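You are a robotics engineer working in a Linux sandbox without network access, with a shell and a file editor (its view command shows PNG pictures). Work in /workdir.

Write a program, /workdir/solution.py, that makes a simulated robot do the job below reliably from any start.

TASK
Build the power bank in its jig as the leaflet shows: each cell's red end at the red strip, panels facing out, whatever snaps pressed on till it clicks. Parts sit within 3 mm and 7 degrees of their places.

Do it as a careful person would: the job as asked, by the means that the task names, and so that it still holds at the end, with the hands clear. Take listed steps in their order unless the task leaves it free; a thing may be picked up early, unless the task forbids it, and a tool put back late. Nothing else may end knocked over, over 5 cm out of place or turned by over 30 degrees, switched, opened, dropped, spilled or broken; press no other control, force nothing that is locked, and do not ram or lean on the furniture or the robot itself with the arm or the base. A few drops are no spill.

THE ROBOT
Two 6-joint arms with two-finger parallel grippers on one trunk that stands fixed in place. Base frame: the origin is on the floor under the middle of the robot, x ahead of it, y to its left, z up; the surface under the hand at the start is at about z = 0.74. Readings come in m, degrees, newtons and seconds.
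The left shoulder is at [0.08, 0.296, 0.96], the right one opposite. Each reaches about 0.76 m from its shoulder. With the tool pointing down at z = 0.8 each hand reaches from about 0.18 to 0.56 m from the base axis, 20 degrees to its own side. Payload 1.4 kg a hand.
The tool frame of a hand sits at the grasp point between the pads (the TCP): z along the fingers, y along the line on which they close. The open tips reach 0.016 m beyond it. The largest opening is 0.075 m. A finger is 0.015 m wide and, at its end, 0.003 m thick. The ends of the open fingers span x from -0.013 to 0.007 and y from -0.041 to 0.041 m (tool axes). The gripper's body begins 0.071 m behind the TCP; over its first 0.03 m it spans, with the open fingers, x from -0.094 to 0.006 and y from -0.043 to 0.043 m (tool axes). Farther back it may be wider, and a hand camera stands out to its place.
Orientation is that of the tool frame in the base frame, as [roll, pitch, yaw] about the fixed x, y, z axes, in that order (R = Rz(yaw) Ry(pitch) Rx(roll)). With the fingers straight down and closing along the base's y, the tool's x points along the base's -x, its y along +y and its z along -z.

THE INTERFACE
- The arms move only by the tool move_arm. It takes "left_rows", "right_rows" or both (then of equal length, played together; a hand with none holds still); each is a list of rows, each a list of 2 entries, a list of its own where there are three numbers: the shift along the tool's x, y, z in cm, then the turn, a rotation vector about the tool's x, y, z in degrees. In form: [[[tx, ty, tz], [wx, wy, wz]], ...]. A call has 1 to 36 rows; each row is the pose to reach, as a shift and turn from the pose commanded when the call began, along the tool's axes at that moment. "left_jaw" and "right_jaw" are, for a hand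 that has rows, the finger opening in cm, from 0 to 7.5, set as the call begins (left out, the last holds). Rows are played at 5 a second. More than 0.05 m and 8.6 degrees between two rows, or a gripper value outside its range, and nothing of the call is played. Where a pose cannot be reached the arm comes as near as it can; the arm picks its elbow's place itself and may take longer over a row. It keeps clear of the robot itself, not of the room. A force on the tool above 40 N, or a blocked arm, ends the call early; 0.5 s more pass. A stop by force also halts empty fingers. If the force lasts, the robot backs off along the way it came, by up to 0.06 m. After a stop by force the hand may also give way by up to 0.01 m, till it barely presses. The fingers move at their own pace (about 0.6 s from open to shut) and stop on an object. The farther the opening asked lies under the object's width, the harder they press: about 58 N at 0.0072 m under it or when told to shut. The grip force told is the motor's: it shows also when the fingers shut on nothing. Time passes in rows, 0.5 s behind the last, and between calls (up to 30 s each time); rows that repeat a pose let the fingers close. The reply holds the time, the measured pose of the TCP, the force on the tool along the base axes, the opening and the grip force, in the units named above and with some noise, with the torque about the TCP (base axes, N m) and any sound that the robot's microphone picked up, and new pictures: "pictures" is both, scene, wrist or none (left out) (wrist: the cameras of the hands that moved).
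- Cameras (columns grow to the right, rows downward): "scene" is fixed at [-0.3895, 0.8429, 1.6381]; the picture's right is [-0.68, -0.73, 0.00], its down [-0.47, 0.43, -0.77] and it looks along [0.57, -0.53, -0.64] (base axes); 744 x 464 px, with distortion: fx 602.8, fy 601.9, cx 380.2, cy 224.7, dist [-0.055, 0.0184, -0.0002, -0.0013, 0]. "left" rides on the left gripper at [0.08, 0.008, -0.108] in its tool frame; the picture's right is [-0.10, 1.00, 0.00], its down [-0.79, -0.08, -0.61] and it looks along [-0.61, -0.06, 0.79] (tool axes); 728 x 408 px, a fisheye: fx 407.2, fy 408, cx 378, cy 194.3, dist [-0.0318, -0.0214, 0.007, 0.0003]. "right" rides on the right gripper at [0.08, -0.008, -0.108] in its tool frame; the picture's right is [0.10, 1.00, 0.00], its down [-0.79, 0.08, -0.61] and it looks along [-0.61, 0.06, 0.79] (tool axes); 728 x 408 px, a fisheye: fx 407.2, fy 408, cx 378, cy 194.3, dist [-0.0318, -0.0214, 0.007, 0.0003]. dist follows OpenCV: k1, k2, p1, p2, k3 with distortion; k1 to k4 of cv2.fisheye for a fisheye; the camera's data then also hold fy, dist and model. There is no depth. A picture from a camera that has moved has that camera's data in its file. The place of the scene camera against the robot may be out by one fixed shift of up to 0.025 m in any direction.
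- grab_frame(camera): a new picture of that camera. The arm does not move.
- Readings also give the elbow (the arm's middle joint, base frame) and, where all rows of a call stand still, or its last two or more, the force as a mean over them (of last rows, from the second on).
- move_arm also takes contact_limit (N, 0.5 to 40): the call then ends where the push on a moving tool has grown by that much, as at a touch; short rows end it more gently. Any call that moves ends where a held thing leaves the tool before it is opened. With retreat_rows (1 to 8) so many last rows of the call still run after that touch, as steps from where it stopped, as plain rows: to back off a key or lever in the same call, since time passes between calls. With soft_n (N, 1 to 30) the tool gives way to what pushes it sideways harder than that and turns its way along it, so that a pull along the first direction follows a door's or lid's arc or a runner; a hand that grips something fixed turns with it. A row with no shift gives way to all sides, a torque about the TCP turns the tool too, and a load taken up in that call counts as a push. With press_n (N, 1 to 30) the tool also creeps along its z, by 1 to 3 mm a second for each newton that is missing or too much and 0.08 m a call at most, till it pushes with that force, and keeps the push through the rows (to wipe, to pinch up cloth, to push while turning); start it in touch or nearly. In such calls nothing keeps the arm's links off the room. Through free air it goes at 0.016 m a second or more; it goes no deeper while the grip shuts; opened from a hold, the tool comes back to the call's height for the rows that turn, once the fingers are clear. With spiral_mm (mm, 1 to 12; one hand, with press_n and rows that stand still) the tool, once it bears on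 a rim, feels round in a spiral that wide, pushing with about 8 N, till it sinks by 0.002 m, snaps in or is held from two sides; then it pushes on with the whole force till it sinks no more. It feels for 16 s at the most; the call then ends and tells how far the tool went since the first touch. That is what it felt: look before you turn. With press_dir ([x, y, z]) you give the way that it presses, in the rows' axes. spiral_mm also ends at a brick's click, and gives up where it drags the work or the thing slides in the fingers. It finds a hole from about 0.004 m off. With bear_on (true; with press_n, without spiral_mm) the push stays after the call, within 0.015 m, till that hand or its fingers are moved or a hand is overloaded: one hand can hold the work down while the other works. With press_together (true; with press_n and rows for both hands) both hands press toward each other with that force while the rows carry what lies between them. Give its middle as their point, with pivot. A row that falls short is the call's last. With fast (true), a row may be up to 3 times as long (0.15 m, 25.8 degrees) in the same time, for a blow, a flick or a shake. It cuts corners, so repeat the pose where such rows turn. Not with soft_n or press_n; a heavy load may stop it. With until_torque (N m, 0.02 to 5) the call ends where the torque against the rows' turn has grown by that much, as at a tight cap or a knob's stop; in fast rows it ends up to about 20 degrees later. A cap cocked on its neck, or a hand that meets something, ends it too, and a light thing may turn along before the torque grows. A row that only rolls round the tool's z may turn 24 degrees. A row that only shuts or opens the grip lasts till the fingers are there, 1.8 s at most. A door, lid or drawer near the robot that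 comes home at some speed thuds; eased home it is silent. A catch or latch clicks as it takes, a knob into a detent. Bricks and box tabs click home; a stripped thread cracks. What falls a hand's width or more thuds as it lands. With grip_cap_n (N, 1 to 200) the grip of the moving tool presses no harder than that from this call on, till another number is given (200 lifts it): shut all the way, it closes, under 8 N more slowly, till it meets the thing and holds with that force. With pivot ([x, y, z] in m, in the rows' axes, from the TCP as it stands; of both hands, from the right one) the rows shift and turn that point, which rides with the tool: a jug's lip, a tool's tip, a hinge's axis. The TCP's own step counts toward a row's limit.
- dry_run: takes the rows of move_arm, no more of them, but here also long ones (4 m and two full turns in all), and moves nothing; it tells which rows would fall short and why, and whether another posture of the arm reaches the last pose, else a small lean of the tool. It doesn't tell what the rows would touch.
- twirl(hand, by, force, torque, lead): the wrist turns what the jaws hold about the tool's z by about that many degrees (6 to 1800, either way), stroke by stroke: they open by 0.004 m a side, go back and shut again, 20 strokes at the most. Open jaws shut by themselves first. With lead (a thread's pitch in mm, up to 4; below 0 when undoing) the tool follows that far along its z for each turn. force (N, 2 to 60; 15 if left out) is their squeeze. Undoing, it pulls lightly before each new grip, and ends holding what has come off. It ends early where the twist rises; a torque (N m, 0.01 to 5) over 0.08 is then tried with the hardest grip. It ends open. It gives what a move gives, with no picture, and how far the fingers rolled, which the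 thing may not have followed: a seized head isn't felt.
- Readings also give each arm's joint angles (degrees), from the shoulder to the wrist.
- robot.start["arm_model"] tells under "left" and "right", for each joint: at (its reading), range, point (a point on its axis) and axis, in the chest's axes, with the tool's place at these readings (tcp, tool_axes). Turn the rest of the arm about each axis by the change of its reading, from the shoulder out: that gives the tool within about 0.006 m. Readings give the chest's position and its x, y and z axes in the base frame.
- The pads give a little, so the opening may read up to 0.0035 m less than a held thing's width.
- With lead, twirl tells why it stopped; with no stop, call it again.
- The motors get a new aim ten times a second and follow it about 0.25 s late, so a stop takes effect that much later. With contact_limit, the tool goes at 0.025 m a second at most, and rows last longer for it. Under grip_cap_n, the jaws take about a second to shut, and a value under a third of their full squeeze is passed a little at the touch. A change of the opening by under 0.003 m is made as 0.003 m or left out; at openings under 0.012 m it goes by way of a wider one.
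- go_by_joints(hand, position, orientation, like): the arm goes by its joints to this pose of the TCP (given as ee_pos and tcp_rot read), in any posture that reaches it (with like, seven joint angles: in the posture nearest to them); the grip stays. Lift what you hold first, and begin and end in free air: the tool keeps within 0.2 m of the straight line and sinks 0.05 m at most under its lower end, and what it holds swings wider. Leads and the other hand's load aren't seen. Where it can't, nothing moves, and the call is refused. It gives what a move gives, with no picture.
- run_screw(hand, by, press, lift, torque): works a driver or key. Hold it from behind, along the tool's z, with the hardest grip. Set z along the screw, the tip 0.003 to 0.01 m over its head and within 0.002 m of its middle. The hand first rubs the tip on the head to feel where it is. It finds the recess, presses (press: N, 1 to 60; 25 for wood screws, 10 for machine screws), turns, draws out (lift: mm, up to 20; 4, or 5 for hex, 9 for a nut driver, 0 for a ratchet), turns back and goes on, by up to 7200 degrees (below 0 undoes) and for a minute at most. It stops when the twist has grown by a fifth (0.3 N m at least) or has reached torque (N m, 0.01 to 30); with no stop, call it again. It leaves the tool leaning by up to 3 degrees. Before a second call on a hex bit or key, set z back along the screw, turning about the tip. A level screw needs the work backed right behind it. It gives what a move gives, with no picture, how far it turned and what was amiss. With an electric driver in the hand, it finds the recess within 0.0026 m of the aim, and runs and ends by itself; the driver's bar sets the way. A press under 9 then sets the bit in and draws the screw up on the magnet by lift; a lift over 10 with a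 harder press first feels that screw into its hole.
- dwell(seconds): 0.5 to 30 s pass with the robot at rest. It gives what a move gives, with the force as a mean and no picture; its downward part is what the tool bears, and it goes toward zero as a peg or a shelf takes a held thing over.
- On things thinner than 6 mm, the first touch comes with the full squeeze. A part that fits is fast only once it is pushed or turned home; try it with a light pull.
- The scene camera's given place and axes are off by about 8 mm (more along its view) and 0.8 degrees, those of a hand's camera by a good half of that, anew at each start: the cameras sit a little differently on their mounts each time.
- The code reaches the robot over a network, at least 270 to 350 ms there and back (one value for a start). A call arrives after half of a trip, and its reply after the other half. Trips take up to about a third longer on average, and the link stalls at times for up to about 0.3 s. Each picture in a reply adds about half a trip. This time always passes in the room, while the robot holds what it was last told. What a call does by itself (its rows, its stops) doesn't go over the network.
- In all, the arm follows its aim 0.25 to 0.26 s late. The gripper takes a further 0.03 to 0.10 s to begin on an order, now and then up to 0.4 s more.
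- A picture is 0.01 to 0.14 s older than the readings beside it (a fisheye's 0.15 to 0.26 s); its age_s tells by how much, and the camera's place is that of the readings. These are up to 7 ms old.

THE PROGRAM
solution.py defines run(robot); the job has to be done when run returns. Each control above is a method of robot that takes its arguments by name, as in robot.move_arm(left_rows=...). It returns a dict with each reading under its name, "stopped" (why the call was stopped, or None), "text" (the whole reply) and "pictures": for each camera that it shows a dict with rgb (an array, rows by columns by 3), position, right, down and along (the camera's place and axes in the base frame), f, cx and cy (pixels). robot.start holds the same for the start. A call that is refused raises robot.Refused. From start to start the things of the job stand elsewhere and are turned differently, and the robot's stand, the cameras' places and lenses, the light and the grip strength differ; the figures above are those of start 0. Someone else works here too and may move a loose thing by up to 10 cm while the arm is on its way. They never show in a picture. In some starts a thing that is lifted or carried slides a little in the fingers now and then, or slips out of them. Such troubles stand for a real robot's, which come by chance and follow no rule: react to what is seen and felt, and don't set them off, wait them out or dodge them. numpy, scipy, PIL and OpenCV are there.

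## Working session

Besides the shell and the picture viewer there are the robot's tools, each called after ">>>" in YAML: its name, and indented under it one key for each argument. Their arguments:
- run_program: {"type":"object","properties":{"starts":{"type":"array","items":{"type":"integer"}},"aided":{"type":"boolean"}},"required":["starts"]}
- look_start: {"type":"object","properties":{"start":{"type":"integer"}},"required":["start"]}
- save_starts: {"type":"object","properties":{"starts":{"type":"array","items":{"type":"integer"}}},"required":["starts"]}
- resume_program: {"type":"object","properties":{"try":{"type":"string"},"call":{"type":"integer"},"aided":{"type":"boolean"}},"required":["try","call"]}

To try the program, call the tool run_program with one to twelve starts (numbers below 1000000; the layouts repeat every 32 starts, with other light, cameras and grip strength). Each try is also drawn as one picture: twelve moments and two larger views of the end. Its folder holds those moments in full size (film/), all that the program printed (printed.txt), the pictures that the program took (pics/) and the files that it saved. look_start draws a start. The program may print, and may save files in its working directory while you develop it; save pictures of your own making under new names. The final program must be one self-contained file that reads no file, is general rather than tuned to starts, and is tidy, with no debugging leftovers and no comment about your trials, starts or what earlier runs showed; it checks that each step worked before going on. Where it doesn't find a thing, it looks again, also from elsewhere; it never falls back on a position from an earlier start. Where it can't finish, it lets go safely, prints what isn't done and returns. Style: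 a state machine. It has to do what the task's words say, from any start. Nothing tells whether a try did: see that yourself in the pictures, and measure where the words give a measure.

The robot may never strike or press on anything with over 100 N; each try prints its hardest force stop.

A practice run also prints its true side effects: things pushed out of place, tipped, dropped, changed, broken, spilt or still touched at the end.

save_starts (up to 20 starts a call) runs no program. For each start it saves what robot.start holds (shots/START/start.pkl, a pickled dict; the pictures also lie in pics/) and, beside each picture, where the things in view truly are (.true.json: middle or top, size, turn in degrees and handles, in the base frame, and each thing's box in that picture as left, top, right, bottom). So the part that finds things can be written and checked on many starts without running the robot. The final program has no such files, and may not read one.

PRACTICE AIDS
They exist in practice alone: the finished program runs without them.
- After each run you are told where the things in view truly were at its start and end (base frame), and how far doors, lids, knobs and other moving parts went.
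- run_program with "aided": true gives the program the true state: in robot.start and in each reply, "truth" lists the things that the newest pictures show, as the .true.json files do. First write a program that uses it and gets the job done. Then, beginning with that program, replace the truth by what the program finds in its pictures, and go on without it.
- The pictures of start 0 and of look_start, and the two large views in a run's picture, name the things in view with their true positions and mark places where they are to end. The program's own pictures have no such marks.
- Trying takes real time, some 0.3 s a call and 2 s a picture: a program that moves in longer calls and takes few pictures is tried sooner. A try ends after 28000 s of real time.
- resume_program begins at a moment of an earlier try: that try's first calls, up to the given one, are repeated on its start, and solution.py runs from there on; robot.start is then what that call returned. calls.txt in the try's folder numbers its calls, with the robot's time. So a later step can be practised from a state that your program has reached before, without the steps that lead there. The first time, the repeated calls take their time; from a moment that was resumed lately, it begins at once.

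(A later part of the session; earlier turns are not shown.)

>>> run_program:
  starts: [3,14,16,17,19,4]
  aided: true

```text
start 3: the program ran to its end; ended at 1830 s after 716 calls; force stops 1, the hardest at 40 N; side effects: none; picture: runs/020_start3/film.png
truly, at the start (base frame, m): black contact strip middle [0.483, 0.3, 0.757], turned -90.0 degrees; red contact strip middle [0.529, 0.3, 0.757], turned -90.0 degrees; white lamp panel middle [0.448, -0.23, 0.76], turned -96.0 degrees; orange port panel middle [0.443, -0.28, 0.76], turned -96.0 degrees; green circuit board middle [0.436, -0.344, 0.761], turned -96.0 degrees; green cell middle [0.35, 0.509, 0.749], turned -149.0 degrees; green cell middle [0.306, 0.373, 0.749], turned 71.0 degrees; green cell middle [0.409, 0.324, 0.758], turned -90.0 degrees; green cell middle [0.364, 0.251, 0.756], turned -100.0 degrees; green cell middle [0.409, 0.228, 0.758], turned -90.0 degrees; green cell middle [0.433, 0.177, 0.76], turned 136.0 degrees; charge display middle [0.301, -0.354, 0.747], turned 71.0 degrees; yellow cell bar middle [0.51, -0.357, 0.758], turned -96.0 degrees; yellow cell bar middle [0.558, -0.362, 0.758], turned -96.0 degrees; power bank lid middle [0.591, -0.005, 0.762], turned -90.0 degrees; red lamp button middle [0.53, -0.159, 0.745], turned -11.0 degrees
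truly, at the end (base frame, m): white lamp panel middle [0.422, 0.093, 0.761], turned -89.0 degrees; orange port panel middle [0.423, -0.113, 0.761], turned -89.0 degrees; power bank lid middle [0.422, -0.01, 0.782], turned -90.0 degrees; red lamp button middle [0.423, 0.068, 0.783], turned 166.0 degrees; kit board middle [0.489, -0.355, 0.748], turned -96.0 degrees; cell board middle [0.463, 0.3, 0.747], turned -90.0 degrees
The power bank is built.

start 14: the program ran to its end; ended at 529 s after 230 calls; force stops 0; side effects: none; picture: runs/020_start14/film.png
truly, at the start (base frame, m): black contact strip middle [0.531, 0.4, 0.757], turned -73.0 degrees; red contact strip middle [0.574, 0.414, 0.757], turned -73.0 degrees; white lamp panel middle [0.374, -0.196, 0.76], turned -85.0 degrees; orange port panel middle [0.379, -0.246, 0.76], turned -85.0 degrees; green circuit board middle [0.385, -0.31, 0.761], turned -85.0 degrees; green cell middle [0.47, 0.593, 0.749], turned -124.0 degrees; green cell middle [0.438, 0.447, 0.758], turned -73.0 degrees; green cell middle [0.412, 0.386, 0.757], turned 127.0 degrees; green cell middle [0.198, 0.209, 0.749], turned -148.0 degrees; green cell middle [0.482, 0.309, 0.758], turned -73.0 degrees; green cell middle [0.263, 0.118, 0.749], turned -80.0 degrees; charge display middle [0.58, -0.071, 0.747], turned -70.0 degrees; yellow cell bar middle [0.46, -0.308, 0.758], turned -85.0 degrees; yellow cell bar middle [0.508, -0.304, 0.758], turned -85.0 degrees; power bank lid middle [0.6, 0.092, 0.762], turned -109.0 degrees; red lamp button middle [0.331, -0.032, 0.745], turned -91.0 degrees
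truly, at the end (base frame, m): black contact strip middle [0.386, 0.059, 0.758], turned -90.0 degrees; red contact strip middle [0.456, 0.059, 0.758], turned 90.0 degrees; white lamp panel middle [0.374, -0.196, 0.76], turned -85.0 degrees; orange port panel middle [0.379, -0.246, 0.76], turned -85.0 degrees; green circuit board middle [0.385, -0.31, 0.761], turned -85.0 degrees; green cell middle [0.421, 0.069, 0.758], turned 90.0 degrees; green cell middle [0.422, 0.114, 0.758], turned -90.0 degrees; green cell middle [0.421, 0.025, 0.758], turned -90.0 degrees; green cell middle [0.421, 0.091, 0.758], turned -90.0 degrees; green cell middle [0.421, 0.047, 0.758], turned -90.0 degrees; charge display middle [0.58, -0.071, 0.747], turned -70.0 degrees; yellow cell bar middle [0.46, -0.308, 0.758], turned -85.0 degrees; yellow cell bar middle [0.508, -0.304, 0.758], turned -85.0 degrees; power bank lid middle [0.6, 0.092, 0.762], turned -109.0 degrees; red lamp button middle [0.331, -0.032, 0.745], turned -91.0 degrees; power bank shell middle [0.421, 0.04, 0.759], turned -90.0 degrees
Not done: cell, circuit board, display, lamp panel, port panel, bar, bar, lid, button

start 16: the program ran to its end; ended at 1254 s after 504 calls; force stops 0; side effects: none; picture: runs/020_start16/film.png
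truly, at the start (base frame, m): black contact strip middle [0.534, 0.298, 0.757], turned -88.0 degrees; red contact strip middle [0.58, 0.299, 0.757], turned -88.0 degrees; white lamp panel middle [0.394, -0.198, 0.76], turned -78.0 degrees; orange port panel middle [0.405, -0.247, 0.76], turned -78.0 degrees; green circuit board middle [0.418, -0.31, 0.761], turned -78.0 degrees; green cell middle [0.226, 0.366, 0.749], turned 65.0 degrees; green cell middle [0.458, 0.368, 0.758], turned -88.0 degrees; green cell middle [0.519, 0.302, 0.757], turned -6.0 degrees; green cell middle [0.402, 0.271, 0.754], turned -90.0 degrees; green cell middle [0.486, 0.198, 0.757], turned -107.0 degrees; green cell middle [0.314, 0.162, 0.749], turned -92.0 degrees; charge display middle [0.422, -0.473, 0.747], turned -49.0 degrees; yellow cell bar middle [0.493, -0.3, 0.758], turned -78.0 degrees; yellow cell bar middle [0.54, -0.289, 0.758], turned -78.0 degrees; power bank lid middle [0.578, -0.01, 0.762], turned -82.0 degrees; red lamp button middle [0.228, -0.404, 0.745], turned 31.0 degrees
truly, at the end (base frame, m): black contact strip middle [0.388, 0.009, 0.758], turned -90.0 degrees; red contact strip middle [0.458, 0.009, 0.758], turned -90.0 degrees; white lamp panel middle [0.423, 0.094, 0.761], turned -90.0 degrees; orange port panel middle [0.423, -0.112, 0.761], turned -90.0 degrees; green circuit board middle [0.422, -0.088, 0.758], turned -90.0 degrees; green cell middle [0.423, -0.047, 0.758], turned -90.0 degrees; green cell middle [0.423, 0.042, 0.758], turned -90.0 degrees; green cell middle [0.423, -0.002, 0.758], turned 90.0 degrees; green cell middle [0.423, 0.064, 0.758], turned -90.0 degrees; green cell middle [0.422, -0.024, 0.758], turned -90.0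 degrees; green cell middle [0.423, 0.02, 0.758], turned -90.0 degrees; charge display middle [0.422, -0.079, 0.764], turned 90.0 degrees; yellow cell bar middle [0.407, 0.009, 0.772], turned 90.0 degrees; yellow cell bar middle [0.439, 0.009, 0.77], turned 90.0 degrees; power bank lid middle [0.423, -0.009, 0.782], turned -90.0 degrees; kit board middle [0.47, -0.303, 0.748], turned -78.0 degrees
The power bank is built.

start 17: the program ran to its end; ended at 979 s after 409 calls; force stops 0; side effects: none; picture: runs/020_start17/film.png
truly, at the start (base frame, m): black contact strip middle [0.533, 0.3, 0.757], turned -90.0 degrees; red contact strip middle [0.579, 0.3, 0.757], turned -90.0 degrees; white lamp panel middle [0.472, -0.193, 0.76], turned -90.0 degrees; orange port panel middle [0.472, -0.243, 0.76], turned -90.0 degrees; green circuit board middle [0.472, -0.308, 0.761], turned -90.0 degrees; green cell middle [0.383, 0.512, 0.749], turned 155.0 degrees; green cell middle [0.292, 0.265, 0.749], turned 33.0 degrees; green cell middle [0.449, 0.343, 0.757], turned -89.0 degrees; green cell middle [0.362, 0.322, 0.749], turned -43.0 degrees; green cell middle [0.459, 0.228, 0.758], turned -90.0 degrees; green cell middle [0.446, 0.132, 0.752], turned -119.0 degrees; charge display middle [0.337, -0.338, 0.747], turned -177.0 degrees; yellow cell bar middle [0.547, -0.314, 0.758], turned -90.0 degrees; yellow cell bar middle [0.595, -0.314, 0.758], turned -90.0 degrees; power bank lid middle [0.625, -0.034, 0.762], turned 88.0 degrees; red lamp button middle [0.294, -0.25, 0.745], turned 168.0 degrees
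truly, at the end (base frame, m): black contact strip middle [0.436, 0.006, 0.758], turned 90.0 degrees; red contact strip middle [0.506, 0.006, 0.758], turned 90.0 degrees; white lamp panel middle [0.471, 0.093, 0.761], turned -90.0 degrees; orange port panel middle [0.471, -0.115, 0.761], turned -90.0 degrees; green circuit board middle [0.471, -0.091, 0.758], turned -90.0 degrees; green cell middle [0.471, 0.018, 0.758], turned -90.0 degrees; green cell middle [0.471, -0.026, 0.758], turned -90.0 degrees; green cell middle [0.471, 0.063, 0.758], turned -90.0 degrees; green cell middle [0.471, 0.04, 0.758], turned -90.0 degrees; green cell middle [0.471, -0.004, 0.758], turned -90.0 degrees; yellow cell bar middle [0.487, 0.007, 0.77], turned 90.0 degrees; yellow cell bar middle [0.455, 0.007, 0.77], turned -90.0 degrees; power bank lid middle [0.471, -0.011, 0.782], turned -90.0 degrees; red lamp button middle [0.294, -0.25, 0.745], turned 168.0 degrees; cell board middle [0.513, 0.3, 0.747], turned -90.0 degrees; kit board middle [0.526, -0.314, 0.748], turned -90.0 degrees
Not done: button

start 19: the program ran to its end; ended at 497 s after 188 calls; force stops 0; side effects: none; picture: runs/020_start19/film.png
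truly, at the start (base frame, m): black contact strip middle [0.566, 0.273, 0.757], turned -97.0 degrees; red contact strip middle [0.612, 0.267, 0.757], turned -97.0 degrees; white lamp panel middle [0.445, -0.207, 0.76], turned -79.0 degrees; orange port panel middle [0.454, -0.256, 0.76], turned -79.0 degrees; green circuit board middle [0.466, -0.32, 0.761], turned -79.0 degrees; green cell middle [0.22, 0.401, 0.749], turned 73.0 degrees; green cell middle [0.502, 0.354, 0.758], turned -97.0 degrees; green cell middle [0.481, 0.306, 0.76], turned 60.0 degrees; green cell middle [0.49, 0.259, 0.758], turned -97.0 degrees; green cell middle [0.484, 0.211, 0.758], turned -97.0 degrees; green cell middle [0.289, 0.15, 0.749], turned 162.0 degrees; charge display middle [0.323, -0.332, 0.747], turned -84.0 degrees; yellow cell bar middle [0.541, -0.311, 0.758], turned -79.0 degrees; yellow cell bar middle [0.588, -0.302, 0.758], turned -79.0 degrees; power bank lid middle [0.595, -0.008, 0.762], turned -110.0 degrees; red lamp button middle [0.275, -0.118, 0.745], turned -80.0 degrees
truly, at the end (base frame, m): black contact strip middle [0.356, 0.489, 0.749], turned -70.0 degrees; red contact strip middle [0.456, 0.009, 0.758], turned 90.0 degrees; white lamp panel middle [0.445, -0.207, 0.76], turned -79.0 degrees; orange port panel middle [0.454, -0.256, 0.76], turned -79.0 degrees; green circuit board middle [0.466, -0.32, 0.761], turned -79.0 degrees; green cell middle [0.503, 0.354, 0.758], turned -97.0 degrees; green cell middle [0.481, 0.306, 0.76], turned 60.0 degrees; green cell middle [0.49, 0.259, 0.758], turned -97.0 degrees; green cell middle [0.484, 0.211, 0.758], turned -97.0 degrees; green cell middle [0.289, 0.15, 0.749], turned 162.0 degrees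; charge display middle [0.323, -0.332, 0.747], turned -84.0 degrees; yellow cell bar middle [0.541, -0.311, 0.758], turned -79.0 degrees; yellow cell bar middle [0.588, -0.302, 0.758], turned -79.0 degrees; power bank lid middle [0.595, -0.008, 0.762], turned -110.0 degrees; red lamp button middle [0.275, -0.118, 0.745], turned -80.0 degrees; kit board middle [0.52, -0.315, 0.748], turned -79.0 degrees
Not done: black strip, cell, cell, cell, cell, cell, cell, circuit board, display, lamp panel, port panel, bar, bar, lid, button

start 4: the program ran to its end; ended at 1736 s after 682 calls; force stops 0; side effects: none; picture: runs/020_start4/film.png
truly, at the start (base frame, m): black contact strip middle [0.485, 0.351, 0.757], turned -88.0 degrees; red contact strip middle [0.53, 0.352, 0.757], turned -88.0 degrees; white lamp panel middle [0.415, -0.142, 0.76], turned -93.0 degrees; orange port panel middle [0.412, -0.192, 0.76], turned -93.0 degrees; green circuit board middle [0.409, -0.257, 0.761], turned -93.0 degrees; green cell middle [0.304, 0.435, 0.749], turned -67.0 degrees; green cell middle [0.417, 0.435, 0.757], turned 126.0 degrees; green cell middle [0.398, 0.379, 0.76], turned -101.0 degrees; green cell middle [0.383, 0.323, 0.758], turned 90.0 degrees; green cell middle [0.413, 0.276, 0.758], turned -88.0 degrees; green cell middle [0.428, 0.204, 0.756], turned -167.0 degrees; charge display middle [0.227, -0.312, 0.747], turned -138.0 degrees; yellow cell bar middle [0.484, -0.265, 0.758], turned -93.0 degrees; yellow cell bar middle [0.532, -0.267, 0.758], turned -93.0 degrees; power bank lid middle [0.58, 0.015, 0.762], turned -113.0 degrees; red lamp button middle [0.477, -0.435, 0.745], turned -154.0 degrees
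truly, at the end (base frame, m): white lamp panel middle [0.372, 0.156, 0.771], turned -69.0 degrees; orange port panel middle [0.448, -0.037, 0.762], turned -69.0 degrees; power bank lid middle [0.41, 0.059, 0.787], turned -69.0 degrees; red lamp button middle [0.294, -0.002, 0.745], turned -42.0 degrees; cell board middle [0.464, 0.351, 0.747], turned -88.0 degrees; kit board middle [0.463, -0.264, 0.748], turned -93.0 degrees
Not done: button
```

```bash
cd /workdir; cat tplan.out; cat > tt.sh <<'E'
#!/bin/bash
grep -v "fit \|settle\|reexam\|CHOOSE\|grip \|gauge" runs/$1/trace.txt | cut -c1-135 | sed 's/ mean.*//; s/(est.*//'
E
chmod +x tt.sh; ./tt.sh 020_start19
```

```text
0 (0.42, 0.09) red l0r5 bla l0 cel l1,l1,l1,l1,l1,l4D cir r1 dis r1 lam l0 por r0 bar r0,r1 lid l0r10 but r2r5 11s
1 (0.47, 0.09) red l0r5 bla l0 cel l1,l1,l1,l1r5,l2r5,l4D cir r1 dis r1 lam l0r5 por r0 bar r1,r2 lid l1r15 but l0 9s
2 (0.47, 0.04) red l0r5 bla l0 cel l1,l1r5,l2,l4r10,l4D,l4D cir r1 dis r0 lam l3r20 por r0 bar r0,r1r10 lid l1r15 but XXX(0.66,-0.33) 11s
3 (0.42, -0.01) red l0 bla l0 cel l1,l1,l1,l1,l1r5,l4D cir r1 dis r0 lam r1 por r0 bar r0,r0 lid r2r20 but r0 10s
4 (0.42, 0.04) red l0 bla l0 cel l1,l1,l1,l1,l4D,l4Dr5 cir r1 dis r2 lam l1r5 por r0 bar r0,r0 lid l1r20 but r1 11s
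5 (0.47, 0.09) red l0 bla l0 cel l1,l1,l1,l1,l1r5,l4D cir r1 dis r1 lam l2r20 por r0 bar r1,r2r5 lid l1r10 but r2 9s
6 (0.52, 0.04) red l1r15 bla l0r5 cel l1,l1,l1,l4D,l4Dr5,l5D cir r1 dis r1 lam l3r20 por r1 bar r2r5,r4r15 lid l10r50 but r2r10 15s
7 (0.52, 0.09) red l2r25 bla l1r15 cel l1,l1,l1r5,l4D,l4D,l4D cir r2 dis l1 lam l0r5 por r1 bar r2,r5Dr5 lid l1r20 but XXX(0.77,-0.23) 15s
8 (0.47, 0.09) red l0r5 bla l0 cel l1,l1,l1,l1,l1r15,l4D cir r1 dis r1 lam l1r5 por r0 bar r1,r2r10 lid l1r10 but l0 9s
9 (0.52, 0.04) red l4r30 bla l2r20 cel l1,l1,l1,l1,l2r5,l4D cir r1 dis r1 lam l1r10 por r1 bar r1,r3 lid l7Dr20 but r2 10s
10 (0.52, -0.01) red l2r15 bla l1r5 cel l1,l1,l1,l2,r1,l4D cir r1 dis r0 lam r2 por r0 bar r1,r2r15 lid r5Dr15 but r2 10s
11 (0.52, 0.09) red l2r20 bla l1r10 cel l1,l1,l1,l1,l1r5,r2 cir r2 dis l1 lam l1r5 por r1 bar r2,r5Dr5 lid l2r25 but r3 8s
12 (0.52, 0.09) red l1r10 bla l0 cel l1,l1,l1,l1,l1,l4D cir r2 dis r1 lam l1r10 por r1 bar r2r5,r5Dr10 lid l1r15 but l2r10 9s
13 (0.47, -0.01) red l1r15 bla l0r5 cel l1,l1,l1r5,l4D,l4D,l4D cir r1 dis r1 lam l1r15 por r0 bar r0,r0 lid l2r20 but r2 14s
14 (0.47, 0.09) red l0r5 bla l0 cel l1,l1,l1,l1,l4D,l5Dr5 cir r1 dis r1 lam l1r15 por r0 bar r1,r2 lid l1r15 but l0 12s
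15 (0.52, 0.09) red l1r15 bla l0r5 cel l1,l1,l1,l1r5,l4D,l4D cir r2 dis r2 lam l3r20 por r1 bar r2,r5Dr5 lid l1r20 but l0 11s
16 (0.42, -0.01) red l0 bla l1 cel l1,l1,l1,l1,l1r5,l4D cir r1 dis r6Dr10 lam r1 por r0 bar r0,r0 lid r1r20 but r0 20s
17 (0.47, -0.01) red l1r5 bla l0 cel l1,l1,l1,l1r5,r3r10,l4D cir r1 dis r0 lam r1 por r0 bar r0,r0r5 lid r5Dr15 but r1 43s
18 (0.42, -0.01) red l0 bla l0 cel l1,l1,l1,l4r5,l4D,l4D cir r1 dis r1 lam r1 por r0 bar r0,r0 lid l1r10 but r0 60s
19 (0.47, -0.01) red l1r10 bla l0 cel l1,l1,l1,l1,l4D,l4D cir r1 dis r0 lam r1 por r0 bar r0,r0r5 lid r2r10 but l0 19s
20 (0.52, 0.09) red l1r15 bla l0r5 cel l1,l1,l1,l1,l2r5,l4D cir r2 dis r1 lam l2r15 por r1 bar r2r5,r6Dr15 lid l3r30 but r3 10s
21 (0.52, 0.04) red l1r15 bla l0r5 cel l1,l3r5,l4D,l4D,l4D,l6D cir r1 dis r2r5 lam l1r15 por r1 bar r1,r3 lid l10r50 but l0 20s
22 (0.47, -0.01) red l1r5 bla l0 cel l1,l1,l1,l1,l3r5,l4D cir r1 dis r2 lam r1 por r0 bar r0,r0 lid r2r15 but r1 9s
23 (0.52, -0.01) red l2r10 bla l0 cel l1,l1,l4D,l4D,l4D,l4Dr5 cir r1 dis r0 lam l2r15 por r0 bar r1,r2 lid r3r15 but r2 17s
24 (0.42, 0.09) red l0 bla l0 cel l1,l1,l1,l1r5,l1,r1 cir r1 dis l0 lam l1r10 por r0 bar r0,r1 lid l0r10 but l0 9s
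25 (0.42, -0.01) red l0 bla l0 cel l1,l1,l1,l1r5,l4D,r3r10 cir r1 dis r1 lam r1 por r0 bar r0,r0 lid r1r20 but r0 12s
26 (0.52, 0.09) red l2r15 bla l1r10 cel l1,l1,l1,l1r5,l2r5,l2r10 cir r2 dis l3r10 lam l1r10 por r1 bar r2,r5Dr5 lid l3r25 but l0 9s
27 (0.47, -0.01) red l1 bla l0 cel l1,l1,l1,l4D,l4D,l4Dr5 cir r1 dis r0 lam r1 por r0 bar r0,r0r5 lid r2r20 but r1 13s
28 (0.42, 0.09) red l0 bla l0 cel l1,l1,l1,l4D,l4D,l4Dr5 cir r1 dis r0 lam l0r5 por r0 bar r0,r1 lid l1r15 but l2r10 11s
29 (0.42, -0.01) red l0 bla l0 cel l1,l1,l1,l1,r1,r4r15 cir r1 dis r0 lam r1 por r0 bar r0,r0 lid r1r10 but l0 12s
30 (0.42, 0.09) red l0 bla l0 cel l1,l1,l1,l1,l2,l4D cir r1 dis r5D lam l0r5 por r0 bar r0,r1 lid l1r15 but r2 13s
31 (0.52, 0.04) red l1r15 bla l0r5 cel l1,l4D,l4D,l4D,l4Dr5,l6Dr5 cir r1 dis r2 lam l2r10 por r1 bar r1,r3 lid l3r20 but r2 17s
[14] overview 419.9 -9.8 740.0 trays 2 missing [] 35s
[15] inspect red strip left cost 0.7 final roll -10 pitch 0 at -11 0 17 open 17.3 true 612 267 757 y-97 t0 
[22]   measure True 0.5 2.3 27.9 0.4 true 459 9 785 y90 t0 
[25]   measure True -0.4 0.6 16.5 0.3 true 457 9 773 y90 t0 
[26]   hop -0.0 -0.0 -> 1.4 0.7 2.8 0.1 p=0.75
[27]   hop 1.0 0.5 -> 2.0 0.7 8.3 0.0 p=0.00
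[28]   hop 1.0 0.5 -> 2.0 1.2 8.1 0.0 p=0.00
[29]   hop 0.9 0.4 -> 1.2 0.0 2.5 0.0 p=0.99
[33]   check 0.67 0.55 d 0.5 -0.2 0.8 -0.8 1.2 0.0 true 457 8 758 y90 t0 
[33] DONE 15 left
[34] inspect black strip left cost 0.3 final roll 0 pitch 0 at 0 0 17 open 17.3 true 567 273 757 y-97 t0 
[41]   measure True 2.9 1.0 29.5 0.0 true 388 7 790 y-90 t0 
[45]   measure True -0.9 -1.0 15.8 -0.0 true 386 11 776 y-90 t1 
[46]   hop -0.0 -0.0 -> -0.8 0.2 5.6 -0.0 p=0.49
[47]   hop -0.6 0.2 -> -0.2 0.3 4.7 0.1 p=0.51
[48]   hop -0.6 0.3 -> -0.0 0.6 6.3 0.1 p=0.21
[49]   hop -0.2 0.3 -> -0.3 1.0 6.4 0.1 p=0.03
[50]   hop 1.4 -0.1 -> 1.7 -0.2 6.1 -0.0 p=0.00
[50] ** insert -> bring setbacks 0.5 true 387 9 767 y-90 t1 
[51]   measure True 1.7 1.5 27.3 -0.0 true 388 9 787 y-90 t1 
[54]   measure True -0.6 -0.7 15.6 -0.1 true 386 11 776 y-90 t1 
[55]   hop 1.2 -0.2 -> 1.3 -0.3 4.8 -0.1 p=0.00
[56]   hop 1.2 0.4 -> 1.0 -0.1 4.7 -0.2 p=0.00
[57]   hop 2.5 -0.8 -> 1.9 -0.3 1.9 0.1 p=0.52
[58]   hop 1.9 -0.4 -> 1.4 0.1 1.7 0.2 p=0.65
[59]   hop 1.3 -0.4 -> 1.8 -1.2 2.1 0.1 p=0.04
[59] ** insert -> bring setbacks 1.0 true 386 9 762 y-90 t1 
[60]   measure True 2.4 0.5 29.6 0.2 true 387 9 789 y-90 t1 
[63]   measure True -0.0 -1.2 16.1 0.1 true 385 11 776 y-90 t1 
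[64]   hop 3.1 0.1 -> 3.0 0.8 6.3 -0.3 p=0.00
[65]   hop 3.1 0.1 -> 3.7 -0.5 5.6 -0.4 p=0.00
[66]   hop 3.1 0.1 -> 2.5 1.4 6.1 -0.2 p=0.00
[67]   hop 1.6 -0.9 -> 2.4 -0.2 4.4 0.0 p=0.00
[68]   hop 3.1 0.1 -> 2.9 0.6 5.8 -0.3 p=0.00
[68] ** insert -> bring setbacks 1.5 true 387 9 766 y-90 t1 
[69]   measure True 1.6 1.2 29.2 0.1 true 387 9 789 y-90 t1 
[71]   measure True -0.2 -0.6 18.0 0.0 true 386 11 778 y-90 t1 
[72]   hop 1.7 -1.5 -> 2.5 -0.3 5.6 -0.1 p=0.00
[73]   hop 1.7 -1.5 -> 2.5 -0.0 5.6 0.0 p=0.00
[74]   hop 1.4 -1.1 -> 2.1 -0.4 4.7 -0.3 p=0.00
[75]   hop 1.7 -1.5 -> 2.7 -1.1 4.8 -0.4 p=0.00
[76]   hop 1.7 -1.5 -> 2.3 -0.5 6.7 -0.3 p=0.00
[76] ** insert -> bring setbacks 2.0 true 386 10 767 y-90 t1 
[77]   measure True 1.2 0.4 28.8 -0.2 true 387 10 789 y-90 t1 
[80]   measure True 0.1 -0.3 17.5 -0.2 true 386 11 778 y-90 t1 
[81]   hop 1.3 -0.3 -> 1.6 -0.1 4.9 0.0 p=0.00
[82]   hop 1.4 -1.1 -> 1.6 -0.2 4.9 -0.5 p=0.00
[83]   hop 1.4 -1.1 -> 1.6 -0.3 4.8 -0.5 p=0.00
[84]   hop 1.4 -1.1 -> -0.5 -0.8 9.2 -0.4 p=0.00
[85]   hop 1.3 -0.4 -> 2.1 0.2 4.4 0.2 p=0.00
[85] ** insert -> put_aside setbacks 3.5 true 387 10 765 y-90 t1 
[85] ** put_aside -> bring setbacks 3.5 true 387 10 765 y-90 t1 
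[86]   measure True 1.6 1.1 28.5 0.3 true 387 9 788 y-90 t1 
[89]   measure True -0.2 0.1 17.3 0.3 true 386 11 777 y-90 t1 
[90]   hop 1.1 -0.8 -> 1.2 0.0 5.6 0.2 p=0.00
[91]   hop 1.1 -0.8 -> 1.9 -0.5 5.3 0.1 p=0.00
[92]   hop 1.1 -0.8 -> 0.8 0.3 6.0 0.2 p=0.00
[93]   hop 1.1 -0.8 -> 1.3 -0.7 5.9 0.1 p=0.00
[94]   hop 1.3 -0.4 -> 1.1 -0.3 5.5 0.4 p=0.00
[94] ** insert -> bring setbacks 4.0 true 386 10 766 y-90 t1 
[95]   measure True 1.4 1.2 28.3 0.0 true 388 10 788 y-90 t1 
[98]   measure True -0.5 -0.5 16.7 0.0 true 386 11 777 y-90 t1 
[99]   hop 2.0 -0.4 -> 1.0 0.8 5.7 0.5 p=0.00
[100]   hop 2.0 -0.4 -> 2.5 0.1 6.0 0.4 p=0.00
[101]   hop 1.4 -1.1 -> 1.9 -0.4 4.7 -0.4 p=0.00
[102]   hop 4.5 0.5 -> 4.3 1.4 7.1 0.5 p=0.00
[103]   hop 2.0 -0.4 -> 2.0 -0.3 2.1 0.6 p=0.51
[103] ** insert -> bring setbacks 4.5 true 386 9 762 y-90 t1 
[104]   measure True 2.0 0.9 29.1 0.0 true 387 9 789 y-90 t1 
[108]   measure True -0.6 -1.0 15.8 0.0 true 385 12 776 y-90 t1 
[109]   hop 2.0 -0.4 -> 2.8 1.4 6.9 0.3 p=0.00
[110]   hop 2.0 -0.4 -> 2.4 0.0 5.8 0.3 p=0.00
[111]   hop 2.0 -0.4 -> 3.4 0.3 6.9 0.2 p=0.00
[112]   hop 2.0 -0.4 -> 2.2 0.3 5.4 0.3 p=0.00
[113]   hop 2.0 -0.4 -> 1.5 -0.2 5.0 0.4 p=0.00
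[113] ** insert -> bring setbacks 5.0 true 386 10 765 y-90 t0 
[114]   measure True 1.8 1.3 27.7 0.0 true 387 10 786 y-90 t1 
[118]   measure True -0.3 -0.5 16.3 0.0 true 386 11 776 y-90 t0 
[119]   hop 2.0 -0.4 -> 1.5 0.6 6.2 0.4 p=0.00
[120]   hop 2.0 -0.4 -> 1.7 0.4 5.8 0.4 p=0.00
[121]   hop 2.0 -0.4 -> 1.6 1.5 6.2 0.4 p=0.00
[122]   hop 2.0 -0.4 -> 1.9 -0.0 5.7 0.3 p=0.00
[123]   hop 2.5 -0.7 -> 2.2 -0.4 5.4 0.3 p=0.00
[123] ** insert -> bring setbacks 5.5 true 386 10 765 y-90 t0 
[124]   measure True 1.5 0.7 28.4 0.1 true 387 9 788 y-90 t0 
[128]   measure True -0.0 -0.3 15.7 0.1 true 386 11 776 y-90 t0 
[129]   hop 1.9 -0.0 -> 2.2 1.1 6.6 0.7 p=0.00
[130]   hop 1.9 -0.0 -> 3.0 1.2 7.1 0.7 p=0.00
[131]   hop 1.9 -0.0 -> 2.4 0.4 6.1 0.7 p=0.00
[132]   hop 1.6 -0.2 -> 1.0 0.5 5.4 0.8 p=0.00
[133]   hop 1.6 -0.2 -> 2.2 -0.2 5.5 0.7 p=0.00
[133] ** insert -> put_aside setbacks 7.0 true 386 10 766 y-90 t0 
[133] ** put_aside -> bring setbacks 7.0 true 386 10 766 y-90 t0 
[134]   measure True 0.8 0.3 29.3 0.2 true 387 10 789 y-90 t0 
[138]   measure True -0.5 -0.8 15.4 0.2 true 386 11 775 y-90 t1 
[139]   hop 1.7 -0.7 -> 0.9 0.9 5.2 0.3 p=0.00
[140]   hop 1.7 -0.7 -> 2.0 0.5 5.9 0.2 p=0.00
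[141]   hop 1.7 -0.7 -> 2.1 -0.1 4.8 0.2 p=0.00
[142]   hop 1.7 -0.8 -> 2.5 -0.8 4.8 0.1 p=0.00
[143]   hop 1.1 -0.8 -> 1.6 -0.3 5.2 0.2 p=0.00
[143] ** insert -> bring setbacks 7.5 true 386 10 766 y-90 t0 
[144]   measure True 0.8 0.5 27.6 0.3 true 387 10 788 y-90 t0 
[148]   measure True -0.8 -0.9 15.0 0.2 true 386 12 775 y-90 t1 
[149]   hop 1.1 -0.8 -> 0.9 0.5 5.4 0.2 p=0.00
[150]   hop 1.1 -0.8 -> 0.6 0.5 5.2 0.2 p=0.00
[151]   hop 1.1 -0.8 -> 1.1 -0.0 5.3 0.1 p=0.00
[152]   hop 1.1 -0.8 -> 0.0 0.6 5.5 0.3 p=0.00
[153]   hop 1.1 -0.8 -> 1.9 -0.4 5.6 0.1 p=0.00
[153] ** insert -> bring setbacks 8.0 true 387 11 766 y-90 t0 
[154]   measure True 1.3 1.5 28.0 0.2 true 388 10 788 y-90 t1 
[158]   measure True -1.0 -0.6 15.6 0.1 true 386 12 776 y-90 t1 
[159]   hop 1.6 -0.2 -> 1.4 0.3 6.5 0.7 p=0.00
[160]   hop 2.2 -1.9 -> 2.2 -1.3 4.7 0.2 p=0.00
[161]   hop 1.6 -0.2 -> 1.2 0.3 6.2 0.7 p=0.00
[162]   hop 1.1 -0.8 -> 1.6 0.2 4.8 0.2 p=0.00
[163]   hop 1.1 -0.8 -> 1.2 -0.8 5.0 0.1 p=0.00
[163] ** insert -> bring setbacks 8.5 true 386 10 766 y-90 t0 
[164]   measure True 1.8 1.0 28.6 0.2 true 387 9 789 y-90 t0 
[168]   measure True -0.4 -0.8 15.9 0.2 true 386 11 776 y-90 t1 
[169]   hop 2.2 -1.9 -> 3.1 0.1 5.9 0.1 p=0.00
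[170]   hop 2.2 -1.9 -> 2.9 -0.5 2.3 0.1 p=0.06
[171]   hop 0.6 -1.5 -> 2.0 0.0 4.9 -0.2 p=0.00
[172]   hop 0.6 -1.5 -> 1.8 -0.3 5.0 -0.2 p=0.00
[173]   hop 0.6 -1.5 -> 0.3 -1.0 8.9 -0.1 p=0.00
[173] ** insert -> bring setbacks 9.0 true 386 12 769 y-90 t0 
[174]   measure True 1.2 1.3 28.7 -0.1 true 388 10 789 y-90 t1 
[177]   measure True -0.0 0.2 17.6 -0.2 true 387 11 778 y-90 t1 
[178]   hop 2.5 -0.7 -> 2.1 0.0 6.3 0.1 p=0.00
[179]   hop 2.5 -0.7 -> 2.6 0.1 6.1 0.2 p=0.00
[180]   hop 2.5 -0.7 -> 2.1 -0.2 2.7 0.2 p=0.04
[181]   hop 0.4 -2.5 -> 1.9 -1.6 7.9 0.1 p=0.00
[182]   hop 2.5 -0.7 -> 2.2 -0.2 4.8 0.2 p=0.00
[182] ** insert -> give_up setbacks 10.5 true 386 10 765 y-90 t0 
[187] ** give_up -> finish setbacks 10.5 true 356 489 749 y-70 t0 
```

```bash
cd /workdir && ./tt.sh 020_start14
```

```text
[14] overview 417.3 39.7 740.0 trays 2 missing [] 36s
[15] inspect red strip left cost 0.4 final roll -5 pitch 0 at 0 0 17 open 17.3 true 574 414 757 y-73 t0 
[23]   measure True -1.7 -0.6 24.2 0.6 true 456 60 781 y90 t0 
[27]   measure True -0.2 0.3 16.3 0.3 true 457 58 773 y90 t0 
[28]   hop -0.0 -0.0 -> 0.0 -1.5 10.1 0.1 p=0.00
[29]   hop -0.1 0.0 -> 1.2 -0.3 8.4 -0.0 p=0.00
[30]   hop 0.1 0.0 -> 1.0 -0.0 8.4 -0.0 p=0.00
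[31]   hop 0.1 0.0 -> 0.5 -0.4 8.4 -0.0 p=0.00
[32]   hop -0.2 0.2 -> 1.5 -0.2 8.3 -0.0 p=0.00
[32] ** insert -> bring setbacks 0.5 true 457 56 766 y90 t1 
[33]   measure True 1.5 0.9 29.5 -0.0 true 457 56 786 y90 t1 
[37]   measure True 1.2 1.2 16.8 -0.1 true 457 56 774 y90 t1 
[38]   hop 0.1 0.3 -> 0.6 0.0 7.3 -0.1 p=0.00
[39]   hop -0.0 0.3 -> 0.2 -0.1 7.0 -0.1 p=0.00
[40]   hop 0.2 0.5 -> 0.6 1.6 10.8 -0.1 p=0.00
[41]   hop -0.1 0.4 -> -0.0 0.5 3.0 -0.1 p=0.99
[45]   check 0.62 0.54 d 0.3 0.2 0.6 -0.8 0.3 -0.1 true 457 57 758 y90 t0 
[45] DONE 15 left
[46] inspect black strip left cost 0.3 final roll 0 pitch 0 at 0 0 17 open 17.3 true 531 400 757 y-73 t0 
[57]   measure True -0.6 0.0 27.6 0.2 true 387 57 787 y-90 t0 
[61]   measure True -0.7 -0.7 17.1 0.1 true 386 58 777 y-90 t1 
[62]   hop -0.0 -0.0 -> 2.0 1.7 7.2 0.1 p=0.00
[63]   hop 0.6 -0.1 -> 2.3 1.4 6.9 0.1 p=0.00
[64]   hop 0.6 0.0 -> 1.7 0.5 6.9 0.1 p=0.00
[65]   hop 0.7 -0.2 -> 1.1 0.2 6.9 0.1 p=0.00
[66]   hop 0.5 -0.1 -> 1.3 0.9 7.1 0.1 p=0.00
[66] ** insert -> bring setbacks 0.5 true 387 55 767 y-90 t0 
[67]   measure True 0.7 0.2 29.3 0.1 true 387 56 788 y-90 t0 
[70]   measure True 1.7 -0.7 16.6 -0.2 true 385 57 776 y-90 t0 
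[71]   hop 0.4 -0.3 -> 1.3 -0.8 9.7 -0.2 p=0.00
[72]   hop 0.5 -0.1 -> 1.9 0.9 7.1 -0.1 p=0.00
[73]   hop 0.3 -0.2 -> 1.1 0.8 6.2 -0.1 p=0.00
[74]   hop 0.5 -0.2 -> 0.2 -0.7 9.7 -0.1 p=0.00
[75]   hop 0.3 -0.2 -> -0.1 -0.6 9.6 -0.1 p=0.00
[75] ** insert -> bring setbacks 1.0 true 385 58 769 y-90 t0 
[76]   measure True 0.5 -0.7 27.9 -0.0 true 386 57 787 y-90 t0 
[78]   measure True 0.7 -0.3 19.4 -0.1 true 386 57 779 y-90 t0 
[79]   hop 0.2 -0.0 -> 0.8 1.3 6.3 -0.0 p=0.00
[80]   hop 0.6 -0.1 -> 1.6 -0.4 3.7 -0.2 p=0.93
[84]   check 0.51 0.54 d 0.5 -0.5 1.4 -2.3 -1.2 0.0 true 386 57 758 y-90 t0 
[84] DONE 14 left
[85] inspect cell left cost 0.8 final roll 0 pitch -1 at 0 0 12 open 32.0 true 438 447 758 y-73 t0 
[92]   measure True -1.7 0.6 34.6 -0.1 true 421 115 794 y-90 t1 
[95]   measure True -0.9 0.3 24.7 -0.0 true 421 114 784 y-90 t1 
[96]   hop 0.0 -0.0 -> 0.7 0.3 5.8 -0.1 p=0.96
[104]    !! heard: snap
[104]   press True 
[105] DONE 13 left
[106] inspect cell left cost 0.7 final roll -1 pitch -2 at 0 0 12 open 32.0 true 481 309 758 y-73 t0 
[113]   measure True -0.5 0.4 35.0 -0.2 true 421 91 794 y-90 t2 
[116]   measure True -0.4 -0.3 22.2 -0.1 true 420 91 781 y-90 t2 
[117]   hop 0.0 -0.0 -> 0.4 -0.2 4.8 -0.1 p=0.98
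[125]    !! heard: snap
[125]   press True 
[126] DONE 12 left
[127] inspect cell left cost 0.7 final roll 1 pitch -1 at 0 0 12 open 32.0 true 470 593 749 y-124 t168 
[139]   measure True 0.4 1.3 35.8 0.0 true 422 69 795 y90 t169 
[143]   measure True -0.6 -0.3 23.3 -0.0 true 420 69 782 y90 t169 
[144]   hop 0.0 -0.0 -> -0.1 -0.3 5.0 -0.0 p=0.98
[152]    !! heard: snap
[152]   press True 
[153] DONE 11 left
[154] inspect cell left cost 0.8 final roll 1 pitch -9 at 0 1 12 open 32.0 true 263 118 749 y-80 t0 
[161]   measure True 2.5 -0.3 34.8 -0.2 true 420 44 794 y-90 t4 
[165]   measure True 0.7 0.4 22.2 -0.2 true 421 46 782 y-91 t4 
[166]   hop 0.0 -0.0 -> 0.5 0.8 6.5 -0.2 p=0.93
[174]    !! heard: snap
[174]   press True 
[175] DONE 10 left
[176] inspect cell left cost 3.8 DETOUR roll 0 pitch 6 at 0 -1 12 open 32.0 true 411 386 757 y127 t15 
[188] inspect cell left cost 0.7 final roll 0 pitch -1 at 0 0 12 open 32.0 true 353 281 749 y0 t9 
[198]   measure True -1.1 -0.4 34.5 0.3 true 420 25 793 y-90 t10 
[200]   measure True -1.1 -0.7 24.4 0.4 true 420 25 783 y-90 t9 
[201]   hop 0.0 -0.0 -> -0.5 -0.1 4.6 0.1 p=0.98
[210]    !! heard: snap
[210]   press True 
[211] DONE 9 left
[213] ** inspect -> search setbacks 1 
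[215]    !! left hand out of reach, approached as far as the arm can: row 2 (row 2: the arm would meet the robot's body; short by 0.008
[215] ** HALTED a pose is out of reach
[215] ** recover -> choose setbacks 2 
[215] ** choose -> search setbacks 3 
[218]    !! left hand out of reach, approached as far as the arm can: row 2 (row 2: the arm would meet the robot's body; short by 0.019
[218] ** HALTED a pose is out of reach
[218] ** recover -> choose setbacks 4 
[218] ** choose -> search setbacks 5 
[219] ** HALTED it found no way there; nothing moved
[219] ** recover -> choose setbacks 6 
[219] ** choose -> search setbacks 7 
[220] ** HALTED it found no way there; nothing moved
[220] ** recover -> choose setbacks 8 
[220] ** choose -> search setbacks 9 
[221] ** HALTED it found no way there; nothing moved
[221] ** recover -> choose setbacks 10 
[221] ** choose -> give_up setbacks 11 
[221] ** give_up -> finish setbacks 11 
[222] ** HALTED it found no way there; nothing moved
[222] ** give_up -> finish setbacks 12 
[223] ** HALTED it found no way there; nothing moved
[223] ** give_up -> finish setbacks 13 
[224] ** HALTED it found no way there; nothing moved
```

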